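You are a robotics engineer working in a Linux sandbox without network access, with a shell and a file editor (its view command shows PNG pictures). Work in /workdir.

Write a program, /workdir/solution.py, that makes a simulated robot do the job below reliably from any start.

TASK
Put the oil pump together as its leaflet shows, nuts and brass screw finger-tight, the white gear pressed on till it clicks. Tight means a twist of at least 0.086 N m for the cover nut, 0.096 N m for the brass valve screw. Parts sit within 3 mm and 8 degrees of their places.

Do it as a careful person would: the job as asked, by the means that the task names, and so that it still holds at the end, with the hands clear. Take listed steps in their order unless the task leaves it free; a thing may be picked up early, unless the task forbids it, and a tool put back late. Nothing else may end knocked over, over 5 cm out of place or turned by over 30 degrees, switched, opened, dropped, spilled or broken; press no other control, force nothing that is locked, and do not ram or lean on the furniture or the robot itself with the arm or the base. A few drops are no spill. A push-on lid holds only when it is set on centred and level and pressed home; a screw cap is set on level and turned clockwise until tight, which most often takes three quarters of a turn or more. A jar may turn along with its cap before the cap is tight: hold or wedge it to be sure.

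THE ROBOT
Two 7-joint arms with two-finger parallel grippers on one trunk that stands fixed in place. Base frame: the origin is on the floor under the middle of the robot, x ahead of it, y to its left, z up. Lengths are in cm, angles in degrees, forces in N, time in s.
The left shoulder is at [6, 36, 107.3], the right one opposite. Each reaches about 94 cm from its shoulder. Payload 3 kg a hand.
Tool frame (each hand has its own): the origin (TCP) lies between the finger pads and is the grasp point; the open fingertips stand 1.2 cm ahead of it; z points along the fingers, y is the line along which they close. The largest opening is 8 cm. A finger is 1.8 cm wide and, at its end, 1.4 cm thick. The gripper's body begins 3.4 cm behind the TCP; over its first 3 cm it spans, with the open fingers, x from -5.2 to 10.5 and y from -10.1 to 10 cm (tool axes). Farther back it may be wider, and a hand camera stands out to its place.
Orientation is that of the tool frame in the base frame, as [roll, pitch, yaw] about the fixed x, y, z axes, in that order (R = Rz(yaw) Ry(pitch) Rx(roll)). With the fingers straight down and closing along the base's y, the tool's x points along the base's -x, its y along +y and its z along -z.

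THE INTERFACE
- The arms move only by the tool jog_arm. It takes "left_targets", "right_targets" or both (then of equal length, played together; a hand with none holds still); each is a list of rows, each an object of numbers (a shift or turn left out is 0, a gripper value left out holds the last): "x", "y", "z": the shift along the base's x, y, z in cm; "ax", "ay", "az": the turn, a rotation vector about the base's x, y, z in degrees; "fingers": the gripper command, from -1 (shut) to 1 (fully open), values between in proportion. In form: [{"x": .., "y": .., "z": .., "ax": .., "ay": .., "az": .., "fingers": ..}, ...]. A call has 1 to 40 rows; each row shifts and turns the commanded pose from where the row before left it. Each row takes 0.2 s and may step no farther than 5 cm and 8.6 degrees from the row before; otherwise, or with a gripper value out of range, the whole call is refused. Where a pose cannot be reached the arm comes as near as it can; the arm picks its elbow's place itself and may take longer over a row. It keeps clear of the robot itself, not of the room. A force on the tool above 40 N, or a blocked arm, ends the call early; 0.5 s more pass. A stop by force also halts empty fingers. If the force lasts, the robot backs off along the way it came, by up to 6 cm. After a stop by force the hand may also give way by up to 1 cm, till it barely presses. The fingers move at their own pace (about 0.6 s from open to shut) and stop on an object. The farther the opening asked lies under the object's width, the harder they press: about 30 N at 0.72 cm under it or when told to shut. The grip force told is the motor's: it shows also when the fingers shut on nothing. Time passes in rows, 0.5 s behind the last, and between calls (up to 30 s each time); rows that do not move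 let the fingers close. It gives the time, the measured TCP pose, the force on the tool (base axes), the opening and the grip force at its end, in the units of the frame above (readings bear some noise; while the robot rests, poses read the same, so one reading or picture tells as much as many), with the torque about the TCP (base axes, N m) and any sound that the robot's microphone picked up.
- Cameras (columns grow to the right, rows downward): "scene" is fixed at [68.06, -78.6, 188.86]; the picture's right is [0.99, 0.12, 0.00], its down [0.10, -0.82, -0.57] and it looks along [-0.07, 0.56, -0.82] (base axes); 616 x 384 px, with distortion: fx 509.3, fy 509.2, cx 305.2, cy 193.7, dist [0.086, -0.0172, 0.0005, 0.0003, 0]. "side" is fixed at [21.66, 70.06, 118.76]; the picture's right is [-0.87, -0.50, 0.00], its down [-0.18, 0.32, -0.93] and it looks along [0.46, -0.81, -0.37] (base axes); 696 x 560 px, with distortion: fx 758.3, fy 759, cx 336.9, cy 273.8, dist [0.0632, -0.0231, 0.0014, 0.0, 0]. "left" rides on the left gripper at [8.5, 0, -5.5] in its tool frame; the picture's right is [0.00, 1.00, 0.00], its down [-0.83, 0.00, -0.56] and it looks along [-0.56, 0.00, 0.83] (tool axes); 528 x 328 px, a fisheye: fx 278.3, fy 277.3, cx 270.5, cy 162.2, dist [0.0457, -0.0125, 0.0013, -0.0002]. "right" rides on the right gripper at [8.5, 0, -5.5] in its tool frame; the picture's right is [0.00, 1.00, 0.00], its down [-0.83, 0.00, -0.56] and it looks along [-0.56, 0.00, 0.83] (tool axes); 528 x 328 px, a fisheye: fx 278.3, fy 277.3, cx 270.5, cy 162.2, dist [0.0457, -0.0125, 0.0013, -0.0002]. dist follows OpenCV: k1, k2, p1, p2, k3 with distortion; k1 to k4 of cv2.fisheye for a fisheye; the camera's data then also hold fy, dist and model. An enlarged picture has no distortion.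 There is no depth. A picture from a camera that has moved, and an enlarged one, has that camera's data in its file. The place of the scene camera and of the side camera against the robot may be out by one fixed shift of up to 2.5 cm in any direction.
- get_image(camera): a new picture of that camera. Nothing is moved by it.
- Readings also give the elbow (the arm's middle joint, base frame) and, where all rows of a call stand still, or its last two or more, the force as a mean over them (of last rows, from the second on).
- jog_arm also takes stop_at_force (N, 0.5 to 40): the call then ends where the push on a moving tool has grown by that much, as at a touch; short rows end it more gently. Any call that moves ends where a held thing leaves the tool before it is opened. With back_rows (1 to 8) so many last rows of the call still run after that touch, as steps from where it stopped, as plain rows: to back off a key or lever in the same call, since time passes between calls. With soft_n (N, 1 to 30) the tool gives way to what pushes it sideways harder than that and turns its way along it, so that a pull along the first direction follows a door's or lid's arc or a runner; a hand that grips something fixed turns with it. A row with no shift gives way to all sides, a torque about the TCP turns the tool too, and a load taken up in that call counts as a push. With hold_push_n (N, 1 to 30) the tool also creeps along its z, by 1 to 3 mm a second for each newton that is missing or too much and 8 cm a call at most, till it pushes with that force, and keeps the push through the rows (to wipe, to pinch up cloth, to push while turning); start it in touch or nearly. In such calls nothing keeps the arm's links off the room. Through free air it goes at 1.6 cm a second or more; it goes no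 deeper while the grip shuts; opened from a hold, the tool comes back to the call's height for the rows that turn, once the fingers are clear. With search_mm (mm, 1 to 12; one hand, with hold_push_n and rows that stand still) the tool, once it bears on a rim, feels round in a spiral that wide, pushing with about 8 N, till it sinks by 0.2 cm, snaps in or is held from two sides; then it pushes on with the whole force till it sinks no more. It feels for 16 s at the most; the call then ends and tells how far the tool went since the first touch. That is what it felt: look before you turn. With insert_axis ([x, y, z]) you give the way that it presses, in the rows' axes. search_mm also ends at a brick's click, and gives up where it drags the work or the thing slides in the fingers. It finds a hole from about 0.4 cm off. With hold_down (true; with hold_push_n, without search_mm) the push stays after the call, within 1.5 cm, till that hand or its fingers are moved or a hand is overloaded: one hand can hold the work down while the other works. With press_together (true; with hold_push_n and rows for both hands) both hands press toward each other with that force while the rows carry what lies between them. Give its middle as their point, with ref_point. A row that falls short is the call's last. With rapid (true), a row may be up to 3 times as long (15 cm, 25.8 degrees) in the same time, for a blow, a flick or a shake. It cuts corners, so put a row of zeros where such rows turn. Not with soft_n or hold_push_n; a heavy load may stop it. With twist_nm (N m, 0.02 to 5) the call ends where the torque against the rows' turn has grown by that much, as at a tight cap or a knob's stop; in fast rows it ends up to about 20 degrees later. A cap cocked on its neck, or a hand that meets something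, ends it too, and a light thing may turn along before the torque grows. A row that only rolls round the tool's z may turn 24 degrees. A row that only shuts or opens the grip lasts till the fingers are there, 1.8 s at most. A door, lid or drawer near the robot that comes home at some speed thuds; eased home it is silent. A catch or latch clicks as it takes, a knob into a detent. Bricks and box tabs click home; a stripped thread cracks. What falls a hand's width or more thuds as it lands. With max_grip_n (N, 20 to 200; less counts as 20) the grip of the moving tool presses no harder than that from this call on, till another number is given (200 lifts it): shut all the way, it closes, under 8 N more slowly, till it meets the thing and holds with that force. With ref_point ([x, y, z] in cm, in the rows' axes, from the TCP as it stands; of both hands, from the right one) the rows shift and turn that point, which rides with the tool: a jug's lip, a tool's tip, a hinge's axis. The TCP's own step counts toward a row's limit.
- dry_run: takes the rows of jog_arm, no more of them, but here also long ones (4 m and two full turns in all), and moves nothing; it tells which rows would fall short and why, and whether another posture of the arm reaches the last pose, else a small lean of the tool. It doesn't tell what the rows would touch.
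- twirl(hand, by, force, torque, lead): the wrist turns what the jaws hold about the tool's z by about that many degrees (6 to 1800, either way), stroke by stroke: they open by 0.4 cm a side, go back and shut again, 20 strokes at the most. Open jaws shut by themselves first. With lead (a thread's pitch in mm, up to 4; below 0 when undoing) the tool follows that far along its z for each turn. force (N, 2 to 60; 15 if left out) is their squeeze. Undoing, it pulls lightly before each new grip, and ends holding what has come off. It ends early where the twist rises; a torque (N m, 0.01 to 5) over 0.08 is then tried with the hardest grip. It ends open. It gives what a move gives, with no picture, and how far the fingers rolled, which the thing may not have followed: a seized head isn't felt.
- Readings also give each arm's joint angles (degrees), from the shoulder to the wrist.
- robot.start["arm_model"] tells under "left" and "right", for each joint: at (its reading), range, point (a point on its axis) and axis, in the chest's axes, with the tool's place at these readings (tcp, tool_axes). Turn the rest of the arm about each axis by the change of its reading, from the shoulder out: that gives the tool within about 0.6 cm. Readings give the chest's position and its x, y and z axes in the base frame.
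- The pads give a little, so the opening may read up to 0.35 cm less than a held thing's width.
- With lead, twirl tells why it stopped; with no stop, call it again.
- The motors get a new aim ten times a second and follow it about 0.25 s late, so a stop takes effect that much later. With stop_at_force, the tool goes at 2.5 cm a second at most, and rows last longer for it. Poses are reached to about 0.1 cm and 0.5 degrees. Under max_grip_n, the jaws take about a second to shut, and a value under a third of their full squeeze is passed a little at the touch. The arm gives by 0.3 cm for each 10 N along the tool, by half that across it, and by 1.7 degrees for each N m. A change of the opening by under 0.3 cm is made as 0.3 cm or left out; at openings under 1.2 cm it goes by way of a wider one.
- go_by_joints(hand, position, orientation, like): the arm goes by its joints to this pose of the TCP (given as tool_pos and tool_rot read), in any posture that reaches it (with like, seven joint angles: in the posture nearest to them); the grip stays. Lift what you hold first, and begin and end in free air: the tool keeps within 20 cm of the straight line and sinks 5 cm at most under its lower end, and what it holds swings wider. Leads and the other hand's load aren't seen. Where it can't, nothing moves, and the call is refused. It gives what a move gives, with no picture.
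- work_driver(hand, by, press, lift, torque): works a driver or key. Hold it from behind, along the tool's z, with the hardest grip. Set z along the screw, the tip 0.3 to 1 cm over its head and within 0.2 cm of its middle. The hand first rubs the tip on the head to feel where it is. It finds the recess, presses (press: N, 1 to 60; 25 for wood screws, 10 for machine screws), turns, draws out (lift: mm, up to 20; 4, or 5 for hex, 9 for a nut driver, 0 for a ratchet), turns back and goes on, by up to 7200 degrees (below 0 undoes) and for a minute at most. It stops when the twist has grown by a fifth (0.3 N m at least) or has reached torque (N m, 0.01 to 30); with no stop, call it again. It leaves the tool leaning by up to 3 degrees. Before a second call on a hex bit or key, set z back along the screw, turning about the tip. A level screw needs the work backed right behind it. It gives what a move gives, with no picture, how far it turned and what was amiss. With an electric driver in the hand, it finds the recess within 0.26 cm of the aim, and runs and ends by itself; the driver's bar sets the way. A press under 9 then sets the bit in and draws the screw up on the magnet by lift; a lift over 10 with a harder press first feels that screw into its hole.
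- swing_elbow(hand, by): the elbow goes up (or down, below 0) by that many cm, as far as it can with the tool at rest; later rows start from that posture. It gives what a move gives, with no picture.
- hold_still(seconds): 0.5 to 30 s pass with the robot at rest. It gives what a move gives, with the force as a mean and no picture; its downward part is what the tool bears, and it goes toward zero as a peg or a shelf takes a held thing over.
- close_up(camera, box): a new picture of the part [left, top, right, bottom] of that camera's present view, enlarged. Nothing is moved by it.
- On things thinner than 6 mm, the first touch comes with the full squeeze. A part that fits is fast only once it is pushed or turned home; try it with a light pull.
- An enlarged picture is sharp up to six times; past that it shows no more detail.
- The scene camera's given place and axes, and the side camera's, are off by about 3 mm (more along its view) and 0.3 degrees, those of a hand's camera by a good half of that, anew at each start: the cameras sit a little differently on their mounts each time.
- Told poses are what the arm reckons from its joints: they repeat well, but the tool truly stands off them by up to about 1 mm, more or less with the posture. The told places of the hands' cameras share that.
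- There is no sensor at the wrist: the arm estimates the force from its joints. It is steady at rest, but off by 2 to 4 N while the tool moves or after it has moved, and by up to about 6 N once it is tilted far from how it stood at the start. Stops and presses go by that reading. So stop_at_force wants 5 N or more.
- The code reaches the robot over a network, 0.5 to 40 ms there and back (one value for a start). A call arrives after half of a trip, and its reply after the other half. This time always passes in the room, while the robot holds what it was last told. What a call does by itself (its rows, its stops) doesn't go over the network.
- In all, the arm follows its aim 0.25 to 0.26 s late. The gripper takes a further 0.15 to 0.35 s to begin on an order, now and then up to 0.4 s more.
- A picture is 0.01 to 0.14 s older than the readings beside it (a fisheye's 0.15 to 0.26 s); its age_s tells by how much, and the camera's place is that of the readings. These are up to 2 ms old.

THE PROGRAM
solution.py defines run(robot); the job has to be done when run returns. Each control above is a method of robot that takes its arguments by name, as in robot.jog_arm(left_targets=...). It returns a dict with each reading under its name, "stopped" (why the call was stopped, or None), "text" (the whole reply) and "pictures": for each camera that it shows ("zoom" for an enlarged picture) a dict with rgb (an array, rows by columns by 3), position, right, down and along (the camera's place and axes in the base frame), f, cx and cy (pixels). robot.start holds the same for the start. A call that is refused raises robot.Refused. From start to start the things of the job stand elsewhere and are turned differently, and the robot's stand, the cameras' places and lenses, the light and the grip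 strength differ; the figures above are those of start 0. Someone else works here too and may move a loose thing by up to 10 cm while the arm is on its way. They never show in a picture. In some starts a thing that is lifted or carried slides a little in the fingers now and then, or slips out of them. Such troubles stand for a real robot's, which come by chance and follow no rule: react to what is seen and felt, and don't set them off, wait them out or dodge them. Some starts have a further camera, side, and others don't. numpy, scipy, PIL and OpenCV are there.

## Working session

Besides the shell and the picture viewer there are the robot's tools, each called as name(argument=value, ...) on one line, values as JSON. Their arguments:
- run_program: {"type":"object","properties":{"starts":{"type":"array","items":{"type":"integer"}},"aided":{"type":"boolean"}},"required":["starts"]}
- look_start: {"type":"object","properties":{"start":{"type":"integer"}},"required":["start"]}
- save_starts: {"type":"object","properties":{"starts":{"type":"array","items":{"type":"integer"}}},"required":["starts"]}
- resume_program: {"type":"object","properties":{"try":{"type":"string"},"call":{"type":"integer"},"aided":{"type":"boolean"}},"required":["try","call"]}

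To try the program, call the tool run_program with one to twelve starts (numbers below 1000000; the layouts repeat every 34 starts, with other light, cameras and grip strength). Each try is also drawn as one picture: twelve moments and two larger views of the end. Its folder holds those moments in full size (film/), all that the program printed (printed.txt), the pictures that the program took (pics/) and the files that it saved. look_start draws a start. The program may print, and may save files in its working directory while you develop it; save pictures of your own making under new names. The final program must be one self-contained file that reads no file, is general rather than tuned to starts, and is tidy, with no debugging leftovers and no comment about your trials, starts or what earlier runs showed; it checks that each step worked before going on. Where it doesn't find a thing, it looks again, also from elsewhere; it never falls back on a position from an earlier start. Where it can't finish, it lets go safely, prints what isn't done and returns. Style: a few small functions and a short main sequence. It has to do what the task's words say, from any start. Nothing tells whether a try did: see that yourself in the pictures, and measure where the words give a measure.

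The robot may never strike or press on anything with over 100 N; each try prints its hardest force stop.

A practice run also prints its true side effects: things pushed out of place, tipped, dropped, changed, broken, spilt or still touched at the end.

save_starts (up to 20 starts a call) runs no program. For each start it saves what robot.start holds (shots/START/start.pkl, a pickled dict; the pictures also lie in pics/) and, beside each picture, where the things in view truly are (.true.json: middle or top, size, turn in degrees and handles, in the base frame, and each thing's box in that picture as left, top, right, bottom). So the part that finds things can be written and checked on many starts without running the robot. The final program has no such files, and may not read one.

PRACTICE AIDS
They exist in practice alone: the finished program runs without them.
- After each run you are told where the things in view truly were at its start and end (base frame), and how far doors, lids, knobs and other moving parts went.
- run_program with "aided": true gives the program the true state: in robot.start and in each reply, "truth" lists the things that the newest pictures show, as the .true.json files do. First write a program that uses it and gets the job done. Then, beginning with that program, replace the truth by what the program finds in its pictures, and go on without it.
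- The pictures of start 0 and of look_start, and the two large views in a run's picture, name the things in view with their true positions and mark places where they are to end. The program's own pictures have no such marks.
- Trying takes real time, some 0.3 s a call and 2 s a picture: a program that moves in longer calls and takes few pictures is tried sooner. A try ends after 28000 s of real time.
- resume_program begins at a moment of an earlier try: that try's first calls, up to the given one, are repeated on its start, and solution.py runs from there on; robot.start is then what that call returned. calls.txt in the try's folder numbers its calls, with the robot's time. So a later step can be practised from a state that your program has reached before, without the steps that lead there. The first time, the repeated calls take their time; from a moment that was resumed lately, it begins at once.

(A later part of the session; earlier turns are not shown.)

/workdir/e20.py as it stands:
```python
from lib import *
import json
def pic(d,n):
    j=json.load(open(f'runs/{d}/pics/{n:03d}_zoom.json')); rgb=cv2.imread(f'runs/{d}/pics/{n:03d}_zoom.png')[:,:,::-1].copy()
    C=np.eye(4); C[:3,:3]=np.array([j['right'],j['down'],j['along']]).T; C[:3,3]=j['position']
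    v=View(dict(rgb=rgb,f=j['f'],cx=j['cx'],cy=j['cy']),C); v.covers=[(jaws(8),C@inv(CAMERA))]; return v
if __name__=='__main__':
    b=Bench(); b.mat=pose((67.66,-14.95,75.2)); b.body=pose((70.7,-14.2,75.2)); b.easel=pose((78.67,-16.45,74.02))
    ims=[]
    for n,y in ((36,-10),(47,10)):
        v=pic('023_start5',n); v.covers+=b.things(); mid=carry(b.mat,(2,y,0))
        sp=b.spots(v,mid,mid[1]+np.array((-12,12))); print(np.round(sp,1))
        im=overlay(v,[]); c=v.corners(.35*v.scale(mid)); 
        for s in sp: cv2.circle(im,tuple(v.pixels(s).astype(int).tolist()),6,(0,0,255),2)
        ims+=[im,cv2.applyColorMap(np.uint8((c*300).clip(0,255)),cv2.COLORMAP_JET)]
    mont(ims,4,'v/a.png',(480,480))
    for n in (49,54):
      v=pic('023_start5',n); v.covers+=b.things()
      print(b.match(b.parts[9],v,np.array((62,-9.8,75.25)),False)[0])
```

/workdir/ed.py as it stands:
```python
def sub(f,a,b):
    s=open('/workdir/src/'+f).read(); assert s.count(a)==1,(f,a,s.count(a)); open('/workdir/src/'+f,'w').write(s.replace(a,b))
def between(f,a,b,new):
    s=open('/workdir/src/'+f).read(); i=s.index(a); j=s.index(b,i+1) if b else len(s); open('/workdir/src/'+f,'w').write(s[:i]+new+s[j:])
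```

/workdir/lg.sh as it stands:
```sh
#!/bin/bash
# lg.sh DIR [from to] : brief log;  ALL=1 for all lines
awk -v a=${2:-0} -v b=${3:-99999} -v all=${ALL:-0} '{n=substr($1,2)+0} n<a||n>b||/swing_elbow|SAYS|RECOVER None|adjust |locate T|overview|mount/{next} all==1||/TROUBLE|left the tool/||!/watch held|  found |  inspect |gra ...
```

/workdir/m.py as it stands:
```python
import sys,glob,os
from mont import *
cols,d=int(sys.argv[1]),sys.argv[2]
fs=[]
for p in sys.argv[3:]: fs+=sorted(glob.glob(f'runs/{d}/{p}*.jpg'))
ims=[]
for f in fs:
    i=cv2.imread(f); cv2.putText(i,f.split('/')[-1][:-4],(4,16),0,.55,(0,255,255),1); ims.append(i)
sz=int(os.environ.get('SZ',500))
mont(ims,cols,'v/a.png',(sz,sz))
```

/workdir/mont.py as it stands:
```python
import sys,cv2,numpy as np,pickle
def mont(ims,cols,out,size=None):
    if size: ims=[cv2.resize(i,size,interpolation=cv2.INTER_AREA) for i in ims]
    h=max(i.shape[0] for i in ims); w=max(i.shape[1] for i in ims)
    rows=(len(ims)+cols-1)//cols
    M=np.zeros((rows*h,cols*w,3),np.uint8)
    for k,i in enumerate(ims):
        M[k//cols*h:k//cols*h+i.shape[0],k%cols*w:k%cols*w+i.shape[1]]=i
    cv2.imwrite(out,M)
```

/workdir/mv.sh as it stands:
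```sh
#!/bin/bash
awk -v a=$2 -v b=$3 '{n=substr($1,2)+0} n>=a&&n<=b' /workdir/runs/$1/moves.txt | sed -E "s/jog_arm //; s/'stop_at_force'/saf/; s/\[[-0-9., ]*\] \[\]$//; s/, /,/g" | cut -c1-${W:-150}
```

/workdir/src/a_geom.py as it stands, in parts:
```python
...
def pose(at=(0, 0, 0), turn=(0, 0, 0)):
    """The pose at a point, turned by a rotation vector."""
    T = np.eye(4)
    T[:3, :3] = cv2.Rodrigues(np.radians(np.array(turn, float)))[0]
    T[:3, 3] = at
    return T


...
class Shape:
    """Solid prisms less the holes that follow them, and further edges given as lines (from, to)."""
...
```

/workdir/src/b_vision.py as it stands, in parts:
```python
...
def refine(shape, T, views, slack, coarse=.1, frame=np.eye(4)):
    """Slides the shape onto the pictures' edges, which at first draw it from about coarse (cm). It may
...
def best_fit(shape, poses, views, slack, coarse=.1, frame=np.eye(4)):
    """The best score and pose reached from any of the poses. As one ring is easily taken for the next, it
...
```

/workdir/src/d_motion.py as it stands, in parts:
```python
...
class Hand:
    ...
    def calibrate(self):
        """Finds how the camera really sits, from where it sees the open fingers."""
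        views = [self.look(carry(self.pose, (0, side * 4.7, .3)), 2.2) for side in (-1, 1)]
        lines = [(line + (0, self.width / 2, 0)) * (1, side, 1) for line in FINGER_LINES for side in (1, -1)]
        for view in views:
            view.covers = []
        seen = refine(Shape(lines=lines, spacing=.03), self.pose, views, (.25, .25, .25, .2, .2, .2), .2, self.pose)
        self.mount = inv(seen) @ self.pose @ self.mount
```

```bash
cd /workdir && python3 - <<'E'
from ed import *
sub('d_motion.py','''        seen = refine(Shape(lines=lines, spacing=.03), self.pose, views, (.25, .25, .25, .2, .2, .2), .2, self.pose)
''','''        guesses = [self.pose @ pose(shift) for shift in product(np.linspace(-.45, .45, 4), repeat=3)]
        seen = best_fit(Shape(lines=lines, spacing=.03), guesses, views, (.25, .25, .25, .2, .2, .2), .15, self.pose)[1]
''')
E
ALL=1 W=200 ./lg.sh 031_start58 80 145 | grep -v "  found"; ALL=1 W=200 ./lg.sh 031_start58 545 570;  ./lg.sh 031_start58 570 1060 | grep -v "second" | cut -c1-150 | head -60
```

```text
#83 t114 second relief plunger [72.21 26.32 74.61] h71.9 t89.5 > [72.25 26.31 74.62] h69.5 t89.7 0.38
#87 t121 second relief plunger [54.37 -2.09 75.57] h113.9 t46.7 > [54.82 -2.53 74.39] h117.2 t52.3 0.00
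#90 t124 second relief plunger [53.12 -9.97 75.8 ] h-0.3 t86.4 > [53.16 -9.87 74.87] h0.1 t89.1 0.00
#93 t130 second relief plunger [52.37 25.32 75.8 ] h-0.5 t88.0 > [52.44 25.44 74.4 ] h0.3 t88.0 0.00
#96 t135 second relief plunger [53.12 -9.96 75.8 ] h-0.5 t86.3 > [53.17 -9.67 74.85] h-0.0 t88.9 0.00
#96 t135 found outer rotor [60.69 11.13 75.18] h29.7 t0.1 0.65
#96 t135 found inner rotor [55.98 -3.65 75.18] h76.1 t0.2 0.70
#96 t135 found shaft [66.87 21.6 75.2 ] h88.8 t0.2 0.62
#96 t135 found cover [ 62.72 -18.06 75.18] h165.4 t0.1 0.71
#96 t135 found cover nut [ 50.73 -16.48 74.02] h35.7 t0.1 0.76
#96 t135 found cover nut [ 68.42 -27.84 75.19] h13.1 t0.1 0.63
#96 t135 found drive gear [ 55.84 -38.35 74.71] h-99.6 t14.4 0.75
#96 t135 found relief plunger [72.25 26.31 74.62] h69.5 t89.7 0.59
#96 t135 found relief spring [56.44 16.85 75.19] h0.3 t0.1 0.74
#96 t135 found valve screw [69.85 8.59 75.2 ] h43.5 t0.4 0.65
#96 t135 ==== step 0 outer rotor tries 0
#96 t135 plan 2.0 left direct w4.2 [60.7 11.13 76.98] y10 l0 > [65.68 -3.93 79.58] y34 l0 margin 7
#99 t140 inspect outer rotor [60.69 11.14 75.22] h30.3 t0.1 [-0.001 0.005 0.043] True 0.67
#104 t148 grasped w 4.14 two-view [ 0.04 0.012 -0.041] 0.78
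#106 t150 watch held [-0.015 -0.016 0. ] [-0. -0.1 0.1] 0.60 body [65.67 -4.19 75.19] h0.2 t0.2 [-0.015 -0.034 0.009] 0.71
#108 t153 watch held [-0.005 0.001 0.004] [ 0. -0.1 0.1] 0.62 body [65.67 -4.15 75.17] h0.1 t0.1 [ 0.001 0.049 -0.014] 0.72
#110 t155 watch held [-0.005 0.001 0.003] [ 0. -0. -0.] 0.61 body [65.7 -4.16 75.21] h0.1 t0.2 [ 0.023 -0.015 0.035] 0.73
#114 t161 lower 0.70 short 0.26 foot [0.03 0.24 3.77] h54.4 t0.5 [-0.8, 1.6, 3.8]
#118 t165 watch held [-0.006 -0.001 0.004] [-0. 0. -0.1] 0.62 body [65.68 -4.15 75.18] h0.1 t0.1 [-0.013 0.015 -0.024] 0.70
#120 t168 watch held [-0.005 -0.001 0.002] [ 0.1 -0.1 0.2] 0.62 body [65.69 -4.14 75.2 ] h0.1 t0.1 [0.012 0.002 0.016] 0.72
#122 t170 watch held [-0.001 0.003 0.004] [-0. 0.1 -0. ] 0.61 body [65.66 -4.13 75.19] h0.1 t0.2 [-0.033 0.009 -0.005] 0.73
#124 t173 lower 0.70 short 0.29 foot [0.11 0.26 3.85] h54.1 t0.3 [-1.7, -1.7, 3.2]
#128 t178 watch held [-0.005 -0.004 0.002] [ 0. -0. -0.1] 0.61 body [65.69 -4.17 75.18] h0.1 t0.2 [ 0.03 -0.03 -0.01] 0.70
#130 t180 watch held [-0.004 0.004 0.001] [-0. -0.1 0.1] 0.62 body [65.67 -4.15 75.18] h0.1 t0.1 [-0.023 0.012 -0.001] 0.72
#132 t182 watch held [-0.001 -0.002 0.002] [ 0. 0. -0.1] 0.61 body [65.67 -4.15 75.17] h0.1 t0.1 [ 0.007 0.003 -0.016] 0.74
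#137 t189 lower 0.70 short 0.22 foot [-0.02 0.23 3.84] h53.8 t0.2 [2.9, 0.4, 4.9]
#138 t191 TROUBLE in put_in the outer rotor does not go in
#138 t191 RECOVER outer rotor 4.14
#142 t201 lower 1.50 short -0.02 foot [-4.94 15.24 0. ] h30.0 t0.2 [0.4, -0.3, -0.1]
#143 t203 set down [60.73 11.15 75.18] h30.1 t0.0
#545 t843 grasped w 2.32 two-view [ 0.013 -0.019 0.027] 0.72
#547 t846 watch held [ 0.011 -0.028 0.01 ] [0.1 0.1 0.1] 0.66 body [65.66 -4.21 75.19] h0.1 t0.2 [-0.035 -0.064 -0.009] 0.70
#549 t849 watch held [-0. 0.012 0.001] [-0.3 -0. -0.1] 0.66 body [65.67 -4.19 75.23] h0.1 t0.1 [0.011 0.018 0.038] 0.70
#551 t851 watch held [ 0. -0.004 0. ] [ 0.1 -0. 0.1] 0.65 body [65.71 -4.17 75.19] h0.1 t0.1 [ 0.039 0.026 -0.038] 0.73
#553 t858 ! jog_arm [65.77, -4.13, 81.38] [0.4, 0.8, -1.9] ['stopped in row 23 (right hand): ']
#554 t859 ! jog_arm [65.77, -4.13, 81.38] [0.2, 1.1, -0.9] ['stopped in row 5 (right hand): ']
#554 t859 lower 2.63 short 0.37 foot [0.06 0.01 4.07] h-179.7 t0.3 [0.2, 1.1, -0.9]
#556 t861 measure 4.02 h180 > 4.03 h-180 True 0.68 body [-0.01 -0.03 0.01] 0.0
#556 t861 ==== step 4 cover nut tries 0
#556 t861 plan 4.5 right direct w1.3 [ 68.45 -27.81 76.68] y-16 l0 > [62.09 -4.19 81.61] y10 l0 margin 7
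#560 t868 inspect cover nut [ 68.48 -27.79 75.21] h13.0 t0.1 [0.033 0.017 0.028] True 0.70
#565 t875 grasped w 1.25 two-view [-0.04 0.004 0.056] 0.78
#566 t878 ! jog_arm [63.18, -7.99, 85.15] [1.4, 1.5, -0.1] ['stopped in row 11 (right hand): the held thing left the tool']
#566 t878 TROUBLE in put_in the right hand was stopped: stopped in row 11 (right hand): the held thing left the tool
#566 t878 RECOVER cover nut 0.0
#574 t891 survey
#748 t1237 ==== step 4 cover nut tries 1
#748 t1237 plan 5.0 right direct w1.3 [ 50.73 -16.49 75.51] y5 l0 > [62.06 -4.15 81.6 ] y30 l0 margin 7
#767 t1266 lower 1.00 short 0.30 foot [-3.64 0. 5.72] h60.3 t0.3 [-2.8, 0.6, 3.6]
#769 t1270 strokes right [-0. 0. 1.5] y0 l0 ((45), (-35))
#884 t1505 TIGHT [-3.6 0. 4.91] h34.8 t0.0 60 1.37 [-0.36, 0.06, 0.1]
#890 t1512 TIGHT [-3.6 0. 4.92] h33.3 t0.0 39 1.37 [-0.43, 0.01, 0.25]
#898 t1526 survey
#1049 t1799 ==== step 5 cover nut tries 0
#1049 t1799 TROUBLE in fetch there is no way to take the cover nut
#1059 t1823 survey
```

```bash
cd /workdir && W=190 ./mv.sh 031_start58 109 137; ./lg.sh 031_start58 200 370 | grep -v "second" | cut -c1-150 | head -30; for d in runs/031_* runs/028_*; do ./lg.sh $(basename $d) | grep -m3 " lower 0.70"; done
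```

```text
#109 t154.6 l 5 {saf: 8} [65.69,-3.93,81.62] [179.9,0.2,-145.3] F [-0.3,-0.2,0.5] T [0.07,-0.14,0.11] w 4.14 
#111 t156.1 l 3 {} [65.59,-3.98,81.31] [179.9,0.2,-145.8] F [-0.6,0.2,-0.1] T [-0.28,-0.15,0.16] w 4.14 
#112 t157.4 l 4 {} [65.7,-3.91,81.35] [179.6,-0.2,-145.8] F [0.1,0.0,-0.6] T [-0.04,-0.23,0.07] w 4.14 
#113 t158.7 l 4 {} [65.65,-3.96,81.25] [-179.7,-0.1,-145.3] F [0.6,-0.5,-0.5] T [0.12,-0.26,0.05] w 4.14 
#114 t160.8 l 8 {saf: 6} [65.68,-3.94,80.81] [-179.6,-0.1,-145.3] F [-0.8,1.6,3.8] T [-0.03,-0.08,-0.08] w 4.14 
#115 t162.7 l 7 {} [65.64,-3.93,82.54] [-179.7,-0.1,-145.3] F [0.4,-0.7,-0.8] T [0.13,-0.1,-0.26] w 4.14 
#116 t164.1 l 4 {} [65.65,-3.93,84.39] [-179.7,-0.1,-145.3] F [0.2,-0.1,-0.9] T [0.06,-0.14,-0.04] w 4.14 
#117 t165.4 l 4 {} [65.66,-3.93,84.53] [179.9,0.2,-145.8] F [0.1,0.1,-0.3] T [-0.04,-0.03,-0.17] w 4.14 
#119 t167.6 l 7 {saf: 8} [65.66,-3.95,82.77] [179.9,0.2,-145.8] F [-0.3,-0.3,-0.6] T [0.14,-0.24,0.1] w 4.14 
#121 t169.5 l 5 {saf: 8} [65.57,-3.96,81.6] [180.0,-0.1,-145.4] F [1.2,-0.7,-0.7] T [0.09,-0.03,0.18] w 4.14 
#123 t171.0 l 3 {} [65.73,-3.86,81.29] [180.0,-0.1,-145.4] F [0.7,-1.3,-0.9] T [0.07,-0.05,0.03] w 4.14 
#124 t173.1 l 8 {saf: 6} [65.72,-3.91,80.88] [-179.8,0.0,-145.4] F [-1.7,-1.7,3.2] T [0.18,-0.22,0.2] w 4.14 
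#125 t175.0 l 7 {} [65.71,-3.83,82.58] [-179.9,-0.1,-145.4] F [0.9,-0.4,-0.7] T [0.03,0.07,-0.03] w 4.14 
#126 t176.3 l 4 {} [65.71,-3.83,84.33] [-179.9,-0.1,-145.4] F [0.4,0.3,-0.8] T [-0.09,-0.04,-0.06] w 4.14 
#127 t177.5 l 3 {} [65.61,-3.97,84.55] [179.7,0.3,-145.4] F [0.5,0.0,-1.1] T [0.07,-0.01,0.0] w 4.14 
#129 t179.7 l 7 {saf: 8} [65.6,-3.93,82.73] [180.0,-0.1,-145.9] F [1.5,0.1,-0.2] T [0.11,0.12,0.12] w 4.14 
#131 t181.6 l 5 {saf: 8} [65.67,-3.92,81.69] [180.0,-0.1,-145.4] F [1.5,-0.3,0.0] T [-0.05,0.09,0.17] w 4.14 
#133 t183.2 l 3 {} [65.59,-3.99,81.31] [179.8,-0.3,-145.8] F [1.1,0.2,-0.3] T [0.08,0.08,0.16] w 4.14 
#134 t184.5 l 4 {} [65.46,-4.0,81.3] [179.8,-0.3,-145.8] F [1.1,-0.1,-0.6] T [0.07,0.09,0.06] w 4.14 
#135 t185.8 l 4 {} [65.62,-3.97,81.21] [-179.9,0.1,-145.3] F [0.1,-0.4,-0.4] T [0.09,-0.08,-0.13] w 4.14 
#136 t187.1 l 4 {} [65.5,-4.02,81.33] [179.8,-0.3,-145.8] F [0.7,-0.8,-0.1] T [0.07,0.08,0.07] w 4.14 
#137 t189.2 l 8 {saf: 6} [65.61,-3.96,80.85] [-180.0,-0.3,-145.8] F [2.9,0.4,4.9] T [-0.05,-0.09,-0.03] w 4.14 
#312 t465 ==== step 0 outer rotor tries 1
#312 t465 plan 2.6 left direct w4.2 [60.67 11.05 77.01] y20 l0 > [65.66 -3.91 79.56] y-28 l0 margin 7
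#328 t489 lower 0.70 short 0.05 foot [0.03 0.24 3.53] h-17.7 t0.3 [-0.4, 0.2, -0.1]
#330 t491 ==== step 1 inner rotor tries 0
#330 t491 plan 2.2 right direct w2.3 [55.96 -3.64 76.98] y31 l0 > [65.67 -4.15 79.58] y-45 l0 margin 7
#352 t530 lower 0.70 short -0.03 foot [-0.04 -0.06 3.55] h-0.1 t0.3 [1.6, 2.2, 0.0]
#354 t532 ==== step 2 shaft tries 0
#354 t532 plan 1.4 left direct w1.0 [66.92 21.59 81.46] y-3 l0 > [65.68 -4.18 82.68] y0 l0 margin 7
#364 t554 ! jog_arm [67.03, 21.59, 83.79] [-0.3, 0.0, 0.7] ['stopped in row 5 (left hand): the held thing left the tool']
#364 t554 TROUBLE in grasp the left hand was stopped: stopped in row 5 (left hand): the held thing left the tool
#364 t554 RECOVER shaft 0.0
#101 t137 lower 0.70 short -0.04 foot [-0. 0.29 3.53] h54.3 t0.4 [0.6, -0.7, 0.4]
#120 t175 lower 0.70 short -0.03 foot [-0.01 0.01 3.53] h89.9 t0.2 [-1.1, 1.4, -0.2]
#103 t99 lower 0.70 short -0.02 foot [-0.04 0.24 3.55] h53.8 t0.1 [-0.4, -0.5, 1.3]
#122 t125 lower 0.70 short 0.05 foot [0.06 0.01 3.62] h90.3 t0.3 [-0.1, 0.3, 0.6]
#97 t110 lower 0.70 short -0.06 foot [0. 0.26 3.53] h53.9 t0.2 [-0.7, 0.3, -0.4]
#117 t148 lower 0.70 short 0.02 foot [-0.01 0. 3.52] h90.2 t0.4 [-0.2, -0.3, 2.0]
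#94 t106 lower 0.70 short -0.06 foot [0.03 0.22 3.53] h54.2 t0.2 [-0.2, -0.3, -1.2]
#113 t140 lower 0.70 short -0.04 foot [-0.02 -0. 3.55] h-0.1 t0.3 [-0.9, 0.2, 0.8]
#177 t206 lower 0.70 short 0.01 foot [-0.04 0.26 3.58] h53.7 t0.3 [2.2, 0.9, 2.7]
#196 t232 lower 0.70 short -0.09 foot [-0.02 0.04 3.54] h0.3 t0.1 [1.6, -0.9, 1.5]
#97 t112 lower 0.70 short -0.05 foot [0. 0.28 3.51] h-18.2 t0.2 [0.1, 1.0, 1.8]
#115 t137 lower 0.70 short 0.03 foot [ 0.04 -0. 3.6 ] h-0.4 t0.4 [-2.6, -0.4, 1.0]
#114 t161 lower 0.70 short 0.26 foot [0.03 0.24 3.77] h54.4 t0.5 [-0.8, 1.6, 3.8]
#124 t173 lower 0.70 short 0.29 foot [0.11 0.26 3.85] h54.1 t0.3 [-1.7, -1.7, 3.2]
#137 t189 lower 0.70 short 0.22 foot [-0.02 0.23 3.84] h53.8 t0.2 [2.9, 0.4, 4.9]
#120 t150 lower 0.70 short -0.05 foot [0.01 0.21 3.53] h-90.1 t0.0 [0.0, 1.5, -0.6]
#139 t185 lower 0.70 short 0.03 foot [ 0.01 -0.01 3.58] h-89.9 t0.1 [0.7, 1.5, -0.2]
#146 t175 lower 0.70 short -0.10 foot [-0.01 0.26 3.56] h54.0 t0.1 [0.0, 1.1, 1.4]
#168 t214 lower 0.70 short -0.07 foot [0.03 0.02 3.53] h-0.0 t0.4 [0.0, 0.6, -2.7]
#97 t116 lower 0.70 short 0.31 foot [0.01 0.27 3.84] h-17.8 t0.4 [0.7, -1.9, 0.7]
#110 t132 lower 0.70 short 0.28 foot [0.04 0.22 3.87] h-17.9 t0.4 [-0.6, -0.7, 0.6]
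#123 t148 lower 0.70 short 0.07 foot [-0.03 0.29 3.67] h-17.5 t0.6 [3.1, -3.4, 1.5]
#97 t115 lower 0.70 short -0.04 foot [-0.01 0.28 3.55] h-18.0 t0.1 [0.1, 0.1, -0.4]
#118 t144 lower 0.70 short -0.01 foot [-0.01 -0.06 3.55] h0.1 t0.2 [-1.3, -2.6, 2.2]
#111 t164 lower 0.70 short -0.07 foot [-0.03 0.27 3.53] h125.9 t0.3 [1.3, -0.4, -0.9]
#95 t126 lower 0.70 short 0.27 foot [-0.01 0.3 3.89] h54.1 t0.4 [-0.3, 1.5, 3.7]
#107 t141 lower 0.70 short 0.39 foot [0.04 0.24 3.97] h54.3 t0.4 [0.4, 1.0, -1.2]
#121 t158 lower 0.70 short 0.02 foot [-0.1 0.35 3.54] h54.1 t0.1 [1.4, -0.5, 0.3]
#109 t178 lower 0.70 short -0.01 foot [0.05 0.28 3.55] h53.8 t0.2 [0.0, 0.4, 0.2]
#129 t214 lower 0.70 short 0.01 foot [-0.03 -0.02 3.62] h0.1 t0.2 [1.6, 2.2, -0.5]
#157 t253 lower 0.70 short -0.04 foot [0.01 0.23 3.47] h-18.1 t0.1 [-1.4, -0.3, 0.6]
#177 t280 lower 0.70 short -0.04 foot [-0.03 0.03 3.52] h0.3 t0.3 [-0.9, 0.5, -0.6]
#182 t277 lower 0.70 short 0.31 foot [-0.06 0.31 3.88] h-89.9 t0.1 [0.3, 0.2, 0.4]
#195 t293 lower 0.70 short 0.48 foot [0.11 0.16 4.05] h-90.1 t0.2 [0.6, 1.3, 0.2]
```

```bash
cd /workdir && SZ=450 python3 m.py 3 031_start58 0110 0122 0138 
```

```text
(no output)
```

View /workdir/v/a.png

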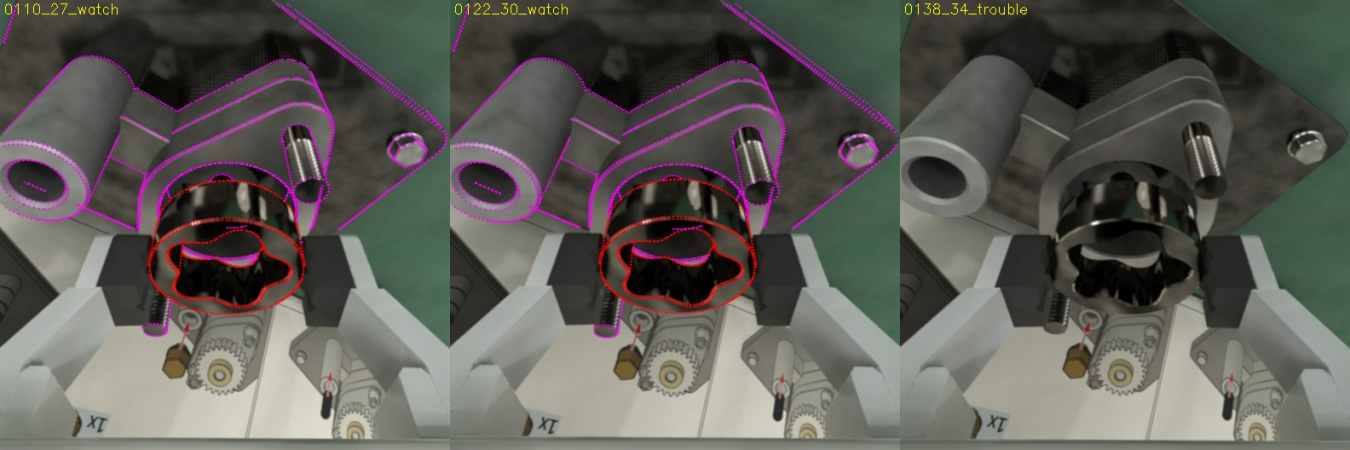

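```bash
cd /workdir && ALL=1 W=200 ./lg.sh 031_start58 570 1430 | grep "found cover nut\|survey\|second cover nut\|TROUBLE" | cut -c1-160; ls runs/031_start58 | grep "^1049"
```

```text
#574 t891 survey
#638 t994 second cover nut [72.21 14.18 75.88] h32.5 t56.2 > [72.88 14.67 74.88] h29.2 t56.1 0.11
#641 t998 second cover nut [68.93 -1.89 80.85] h-5.8 t55.7 > [69.16 -1.75 80.52] h-5.9 t56.3 0.18
#644 t1001 second cover nut [71.42 -8.91 77.13] h17.6 t56.6 > [72.51 -9.09 75.49] h18.7 t55.9 0.00
#647 t1005 second cover nut [59.74 -8.53 77.21] h27.3 t80.5 > [59.92 -8.67 76.07] h27.5 t80.1 0.00
#652 t1020 second cover nut [ 72.76 -24.23 74.69] h14.4 t57.0 > [ 72.77 -24.23 74.67] h17.1 t56.8 0.16
#657 t1063 second cover nut [72.21 14.18 75.88] h32.5 t56.2 > [72.74 14.58 75.09] h26.5 t56.2 0.12
#660 t1067 second cover nut [68.93 -1.89 80.85] h-5.8 t55.7 > [69.07 -1.78 80.65] h-3.1 t56.8 0.20
#663 t1071 second cover nut [71.42 -8.91 77.13] h17.6 t56.6 > [70.66 -9.03 78.01] h22.6 t57.5 0.22
#667 t1075 second cover nut [59.74 -8.53 77.21] h27.3 t80.5 > [59.96 -8.36 75.85] h23.6 t79.9 0.00
#672 t1090 second cover nut [ 72.76 -24.23 74.69] h14.4 t57.0 > [ 72.53 -24.12 75.04] h17.4 t56.8 0.18
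#736 t1211 second cover nut [74.09 16.29 74.85] h-68.8 t88.0 > [74.13 16.29 74.81] h-68.8 t87.8 0.13
#740 t1216 second cover nut [70.77 2.77 77.01] h15.8 t43.2 > [70.82 2.86 76.96] h12.2 t43.2 0.06
#744 t1221 second cover nut [ 61.83 -13.02 77.18] h142.5 t72.9 > [ 62.57 -12.47 76.08] h150.7 t74.0 0.00
#744 t1221 second cover nut [88.78 16.45 74.84] h-68.5 t80.3 > [88.78 16.45 74.84] h-68.5 t80.3 0.00
#748 t1237 second cover nut [ 73.88 -23.74 75.25] h-164.1 t134.9 > [ 74.69 -23.89 74.47] h-165.0 t134.9 0.15
#748 t1237 found cover nut [ 50.73 -16.49 74.01] h35.2 t0.1 0.64
#748 t1237 found cover nut None False
#898 t1526 survey
#950 t1626 second cover nut [71.78 14.75 75.81] h44.7 t49.3 > [72.62 14.54 74.82] h44.2 t49.3 0.16
#953 t1630 second cover nut [50.2 3.33 74.84] h179.7 t86.7 > [50.11 3.19 73.35] h179.6 t86.7 0.05
#956 t1634 second cover nut [ 50.18 -13.01 74.84] h-164.8 t87.1 > [ 50.1 -12.99 73.35] h-163.4 t87.1 0.07
#959 t1640 second cover nut [71.75 13.14 75.81] h29.7 t49.6 > [72.74 13.36 74.66] h29.8 t49.8 0.11
#962 t1646 second cover nut [49.19 40.59 75.11] h-89.2 t121.6 > [49.11 41.36 73.86] h-86.6 t121.5 0.03
#1033 t1756 second cover nut [71.61 0.66 77.61] h-142.7 t123.2 > [72.49 0.35 76.26] h-143.9 t124.0 0.37
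#1036 t1760 second cover nut [ 71.62 -10.42 77.58] h-137.9 t123.5 > [ 72.59 -11.09 75.83] h-140.5 t122.7 0.39
#1041 t1777 second cover nut [71.62 -9.16 77.59] h-168.1 t123.7 > [72.2 -9.28 76.7 ] h-172.0 t124.0 0.15
#1046 t1791 second cover nut [82.82 42.7 75.14] h-74.9 t118.8 > [82.89 42.74 75.06] h-74.8 t118.1 0.07
#1049 t1799 second cover nut [59.63 -9.32 77.22] h14.1 t81.1 > [59.64 -9.5 77.21] h6.1 t81.1 0.13
#1049 t1799 found cover nut [ 72.59 -11.09 75.83] h-140.5 t122.7 0.39
#1049 t1799 TROUBLE in fetch there is no way to take the cover nut
#1059 t1823 survey
#1122 t1920 second cover nut [68.98 -2.25 80.81] h6.3 t56.8 > [69.89 -1.73 79.4 ] h0.9 t56.2 0.17
#1126 t1934 second cover nut [72.99 14.96 74.68] h46.7 t56.2 > [73.86 15.06 73.36] h46.9 t57.9 0.20
#1130 t1941 second cover nut [ 71.13 -12.8 77.08] h47.3 t57.0 > [ 71.48 -12.74 76.53] h48.0 t56.8 0.24
#1134 t1947 second cover nut [71.59 -0.33 77.56] h-166.9 t123.6 > [72.38 -0.77 76.03] h-168.9 t123.8 0.36
#1137 t1950 second cover nut [71.09 -9.26 77.07] h47.7 t57.1 > [71.93 -9.14 75.82] h46.8 t55.7 0.24
#1197 t2071 second cover nut [ 70.15 -12.2 76.94] h48.3 t43.2 > [ 70.2 -12.24 76.9 ] h47.0 t44.1 0.13
#1200 t2075 second cover nut [53.89 -6.42 76.01] h-51.2 t73.9 > [54.14 -6.62 75.08] h-56.7 t89.8 0.00
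#1200 t2075 second cover nut [88.5 16.43 74.83] h-88.5 t80.3 > [88.5 16.43 74.83] h-88.5 t80.3 0.00
#1203 t2078 second cover nut [53.08 -8.09 76.17] h-136.2 t105.4 > [53.39 -7.53 75. ] h-131.5 t105.7 0.00
#1206 t2081 second cover nut [ 60.32 -13.04 77.19] h145.8 t73.0 > [ 60.37 -12.69 76.72] h164.2 t59.7 0.00
#1224 t2132 found cover nut None False
#1224 t2132 TROUBLE in fit the cover nut is not in sight
#1234 t2154 survey
#1297 t2266 second cover nut [66.18 -2.06 81.35] h-174.0 t136.0 > [66.99 -1.24 80.58] h-174.0 t136.5 0.18
#1300 t2270 second cover nut [ 72.59 -14.31 76.45] h-135.0 t136.9 > [ 71.65 -14.36 77.38] h-134.2 t138.2 0.11
#1304 t2275 second cover nut [53.89 -6.45 76.01] h-51.6 t74.4 > [54.3 -6.77 74.79] h-45.3 t87.1 0.00
#1307 t2279 second cover nut [ 70.18 -12.35 76.95] h5.2 t42.9 > [ 70.32 -12.36 76.82] h8.3 t43.0 0.08
#1311 t2293 second cover nut [74.67 16.2 74.85] h-64.4 t86.6 > [74.23 16.24 74.76] h-55.2 t86.9 0.13
#1393 t2443 second cover nut [70.04 -6.06 81.21] h-169.9 t116.8 > [70.19 -5.9 80.92] h-173.0 t116.7 0.13
#1396 t2446 second cover nut [ 71.87 -11.18 77.53] h-136.9 t117.2 > [ 71.68 -11.07 77.9 ] h-138.9 t117.1 0.10
#1399 t2450 second cover nut [ 72.01 -25.16 75.95] h42.2 t63.7 > [ 71.66 -25.22 76.65] h42.1 t64.1 0.12
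#1403 t2463 second cover nut [72. 14.81 75.95] h46.2 t64.2 > [72.41 14.35 75.11] h43.3 t64.3 0.17
#1406 t2467 second cover nut [71.94 -2.12 77.46] h179.8 t117.3 > [72.11 -2.03 77.12] h176.5 t117.0 0.18
#1421 t2509 found cover nut None False
#1421 t2509 TROUBLE in fit the cover nut is not in sight
#1430 t2531 survey
1049_210_second.jpg
1049_210_second.pkl
1049_211_found.jpg
1049_211_found.pkl
1049_212_found.jpg
1049_212_found.pkl
1049_213_found.jpg
1049_213_found.pkl
1049_214_found.jpg
1049_214_found.pkl
1049_215_found.jpg
1049_215_found.pkl
1049_216_trouble.jpg
1049_216_trouble.pkl
```

```bash
cd /workdir && cat e23.py; cat e28.py; ls runs/031_start58/film | tail -4; python3 e23.py 031_start58 "(63.9,-11.2,76.9)" 975 1030
```

```text
from e20 import *
import sys
d=sys.argv[1]; pt=np.array(eval(sys.argv[2])); a,b=int(sys.argv[3]),int(sys.argv[4])
ims=[]
for f in sorted(glob.glob(f'runs/{d}/pics/*_zoom.json')):
    n=int(f.split('/')[-1].split('_')[0])
    if a<=n<=b:
        v=pic(d,n); v.covers=[]
        if v.sees(pt[None])[0]:
            im=v.rgb[:,:,::-1].copy(); cv2.putText(im,str(n),(5,25),0,.9,(0,255,255),2); ims.append(im)
print(len(ims)); mont(ims[:12],4,'v/a.png',(400,400))
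"""offline survey replay: python3 e28.py DIR first last  (uses log for mat/body/easel)"""
from e20 import *
import re,resource
D=sys.argv[1]
log=open(f'runs/{D}/log.txt').read()
def parse(s):
    return [pose(np.array(m[0].split(),float),(0,0,float(m[1]))) for m in re.findall(r'\[([-0-9. ]+)\] h([-0-9.]+) t',s)]
b=Bench()
b.mat,b.body,b.easel=parse([l for l in log.split('\n') if 'locate True' in l][0])
adj=[l for l in log.split('survey')[0].split('\n') if 'adjust' in l]
if adj: b.mat,b.easel=parse(adj[0])
b.body=parse([l for l in log.split('\n') if 'overview' in l][0])[0]
mounts={}
for m in re.findall(r'mount (\w+) \[(.*?)\] \[(.*?)\]',log):
    R=pose((0,0,0),np.array(m[2].split(),float)); R[:3,3]=np.array(m[1].split(),float); mounts[m[0]]=R@CAMERA
ns=sorted(int(f.split('/')[-1].split('_')[0]) for f in glob.glob(f'runs/{D}/pics/*_zoom.json'))
pictures=[]; scans=0
for n in ns[7:]:
    v=pic(D,n)
    if v.rgb.shape[1]/v.f>.85:
        scans+=1
        if scans>4: break
        continue
    if not scans: continue
    v.covers+=b.things(); pictures.append((v,v.point(np.array(v.rgb.shape[1::-1])/2,MAT+.05)))
print(len(pictures),pictures[0][0].rgb.shape,resource.getrusage(0).ru_maxrss//1000,'MB')
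s=Scout.__new__(Scout); s.bench=b
def second(part,T,v):
    sc=agreement(part.shape,T,v); print('  second',part.name,P(T),'%.2f'%sc); return sc,T,v
s.second_look=second
t=time.time()
s.identify(sorted(b.parts,key=lambda p:-p.shape.size),pictures)
for p in b.parts: print(p.name,p.pose is not None and (carry(p.pose,p.shape.middle).round(1),round(tilt(p.pose))))
print(time.time()-t,resource.getrusage(0).ru_maxrss//1000,'MB')
if len(sys.argv)>2: mont([v.rgb[:,:,::-1] for v,_ in pictures],10,'v/a.png',(160,160))
08_1915s.png
09_2390s.png
10_2792s.png
11_3396s.png
0Traceback (most recent call last):
  File "/workdir/e23.py", line 11, in <module>
    print(len(ims)); mont(ims[:12],4,'v/a.png',(400,400))
                     ~~~~^^^^^^^^^^^^^^^^^^^^^^^^^^^^^^^^
  File "/workdir/mont.py", line 4, in mont
    h=max(i.shape[0] for i in ims); w=max(i.shape[1] for i in ims)
ValueError: max() iterable argument is empty
```

View /workdir/v/a.png

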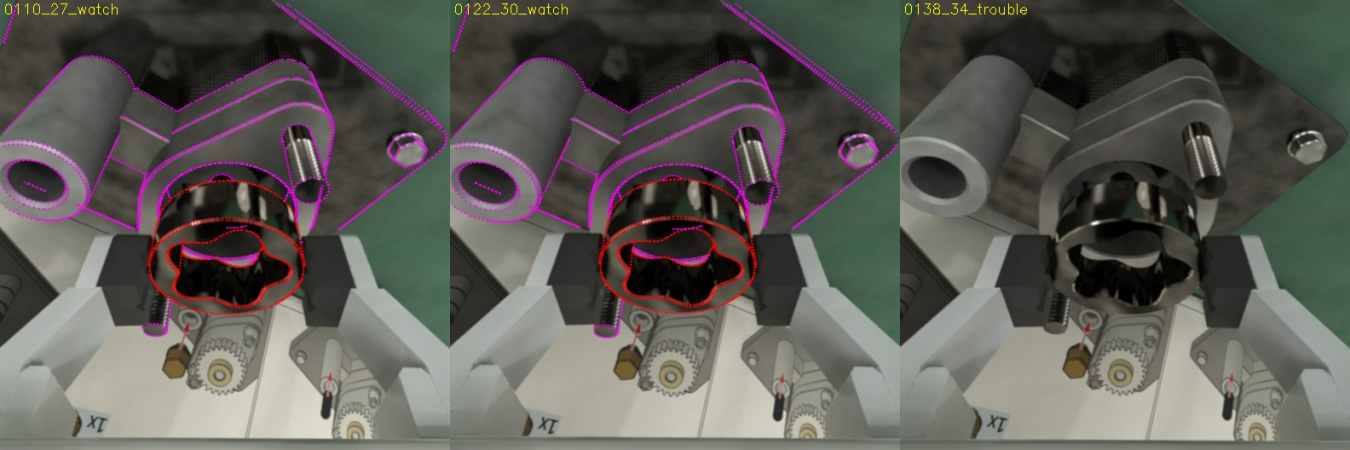

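```bash
cd /workdir && ls runs/031_start58/pics | grep png | sort -n | tail -3; ls runs/031_start58/pics | wc -l; python3 e23.py 031_start58 "(63.9,-11.2,76.9)" 567 700
```

```text
1975_zoom.png
1978_zoom.png
1981_zoom.png
2064
16
```

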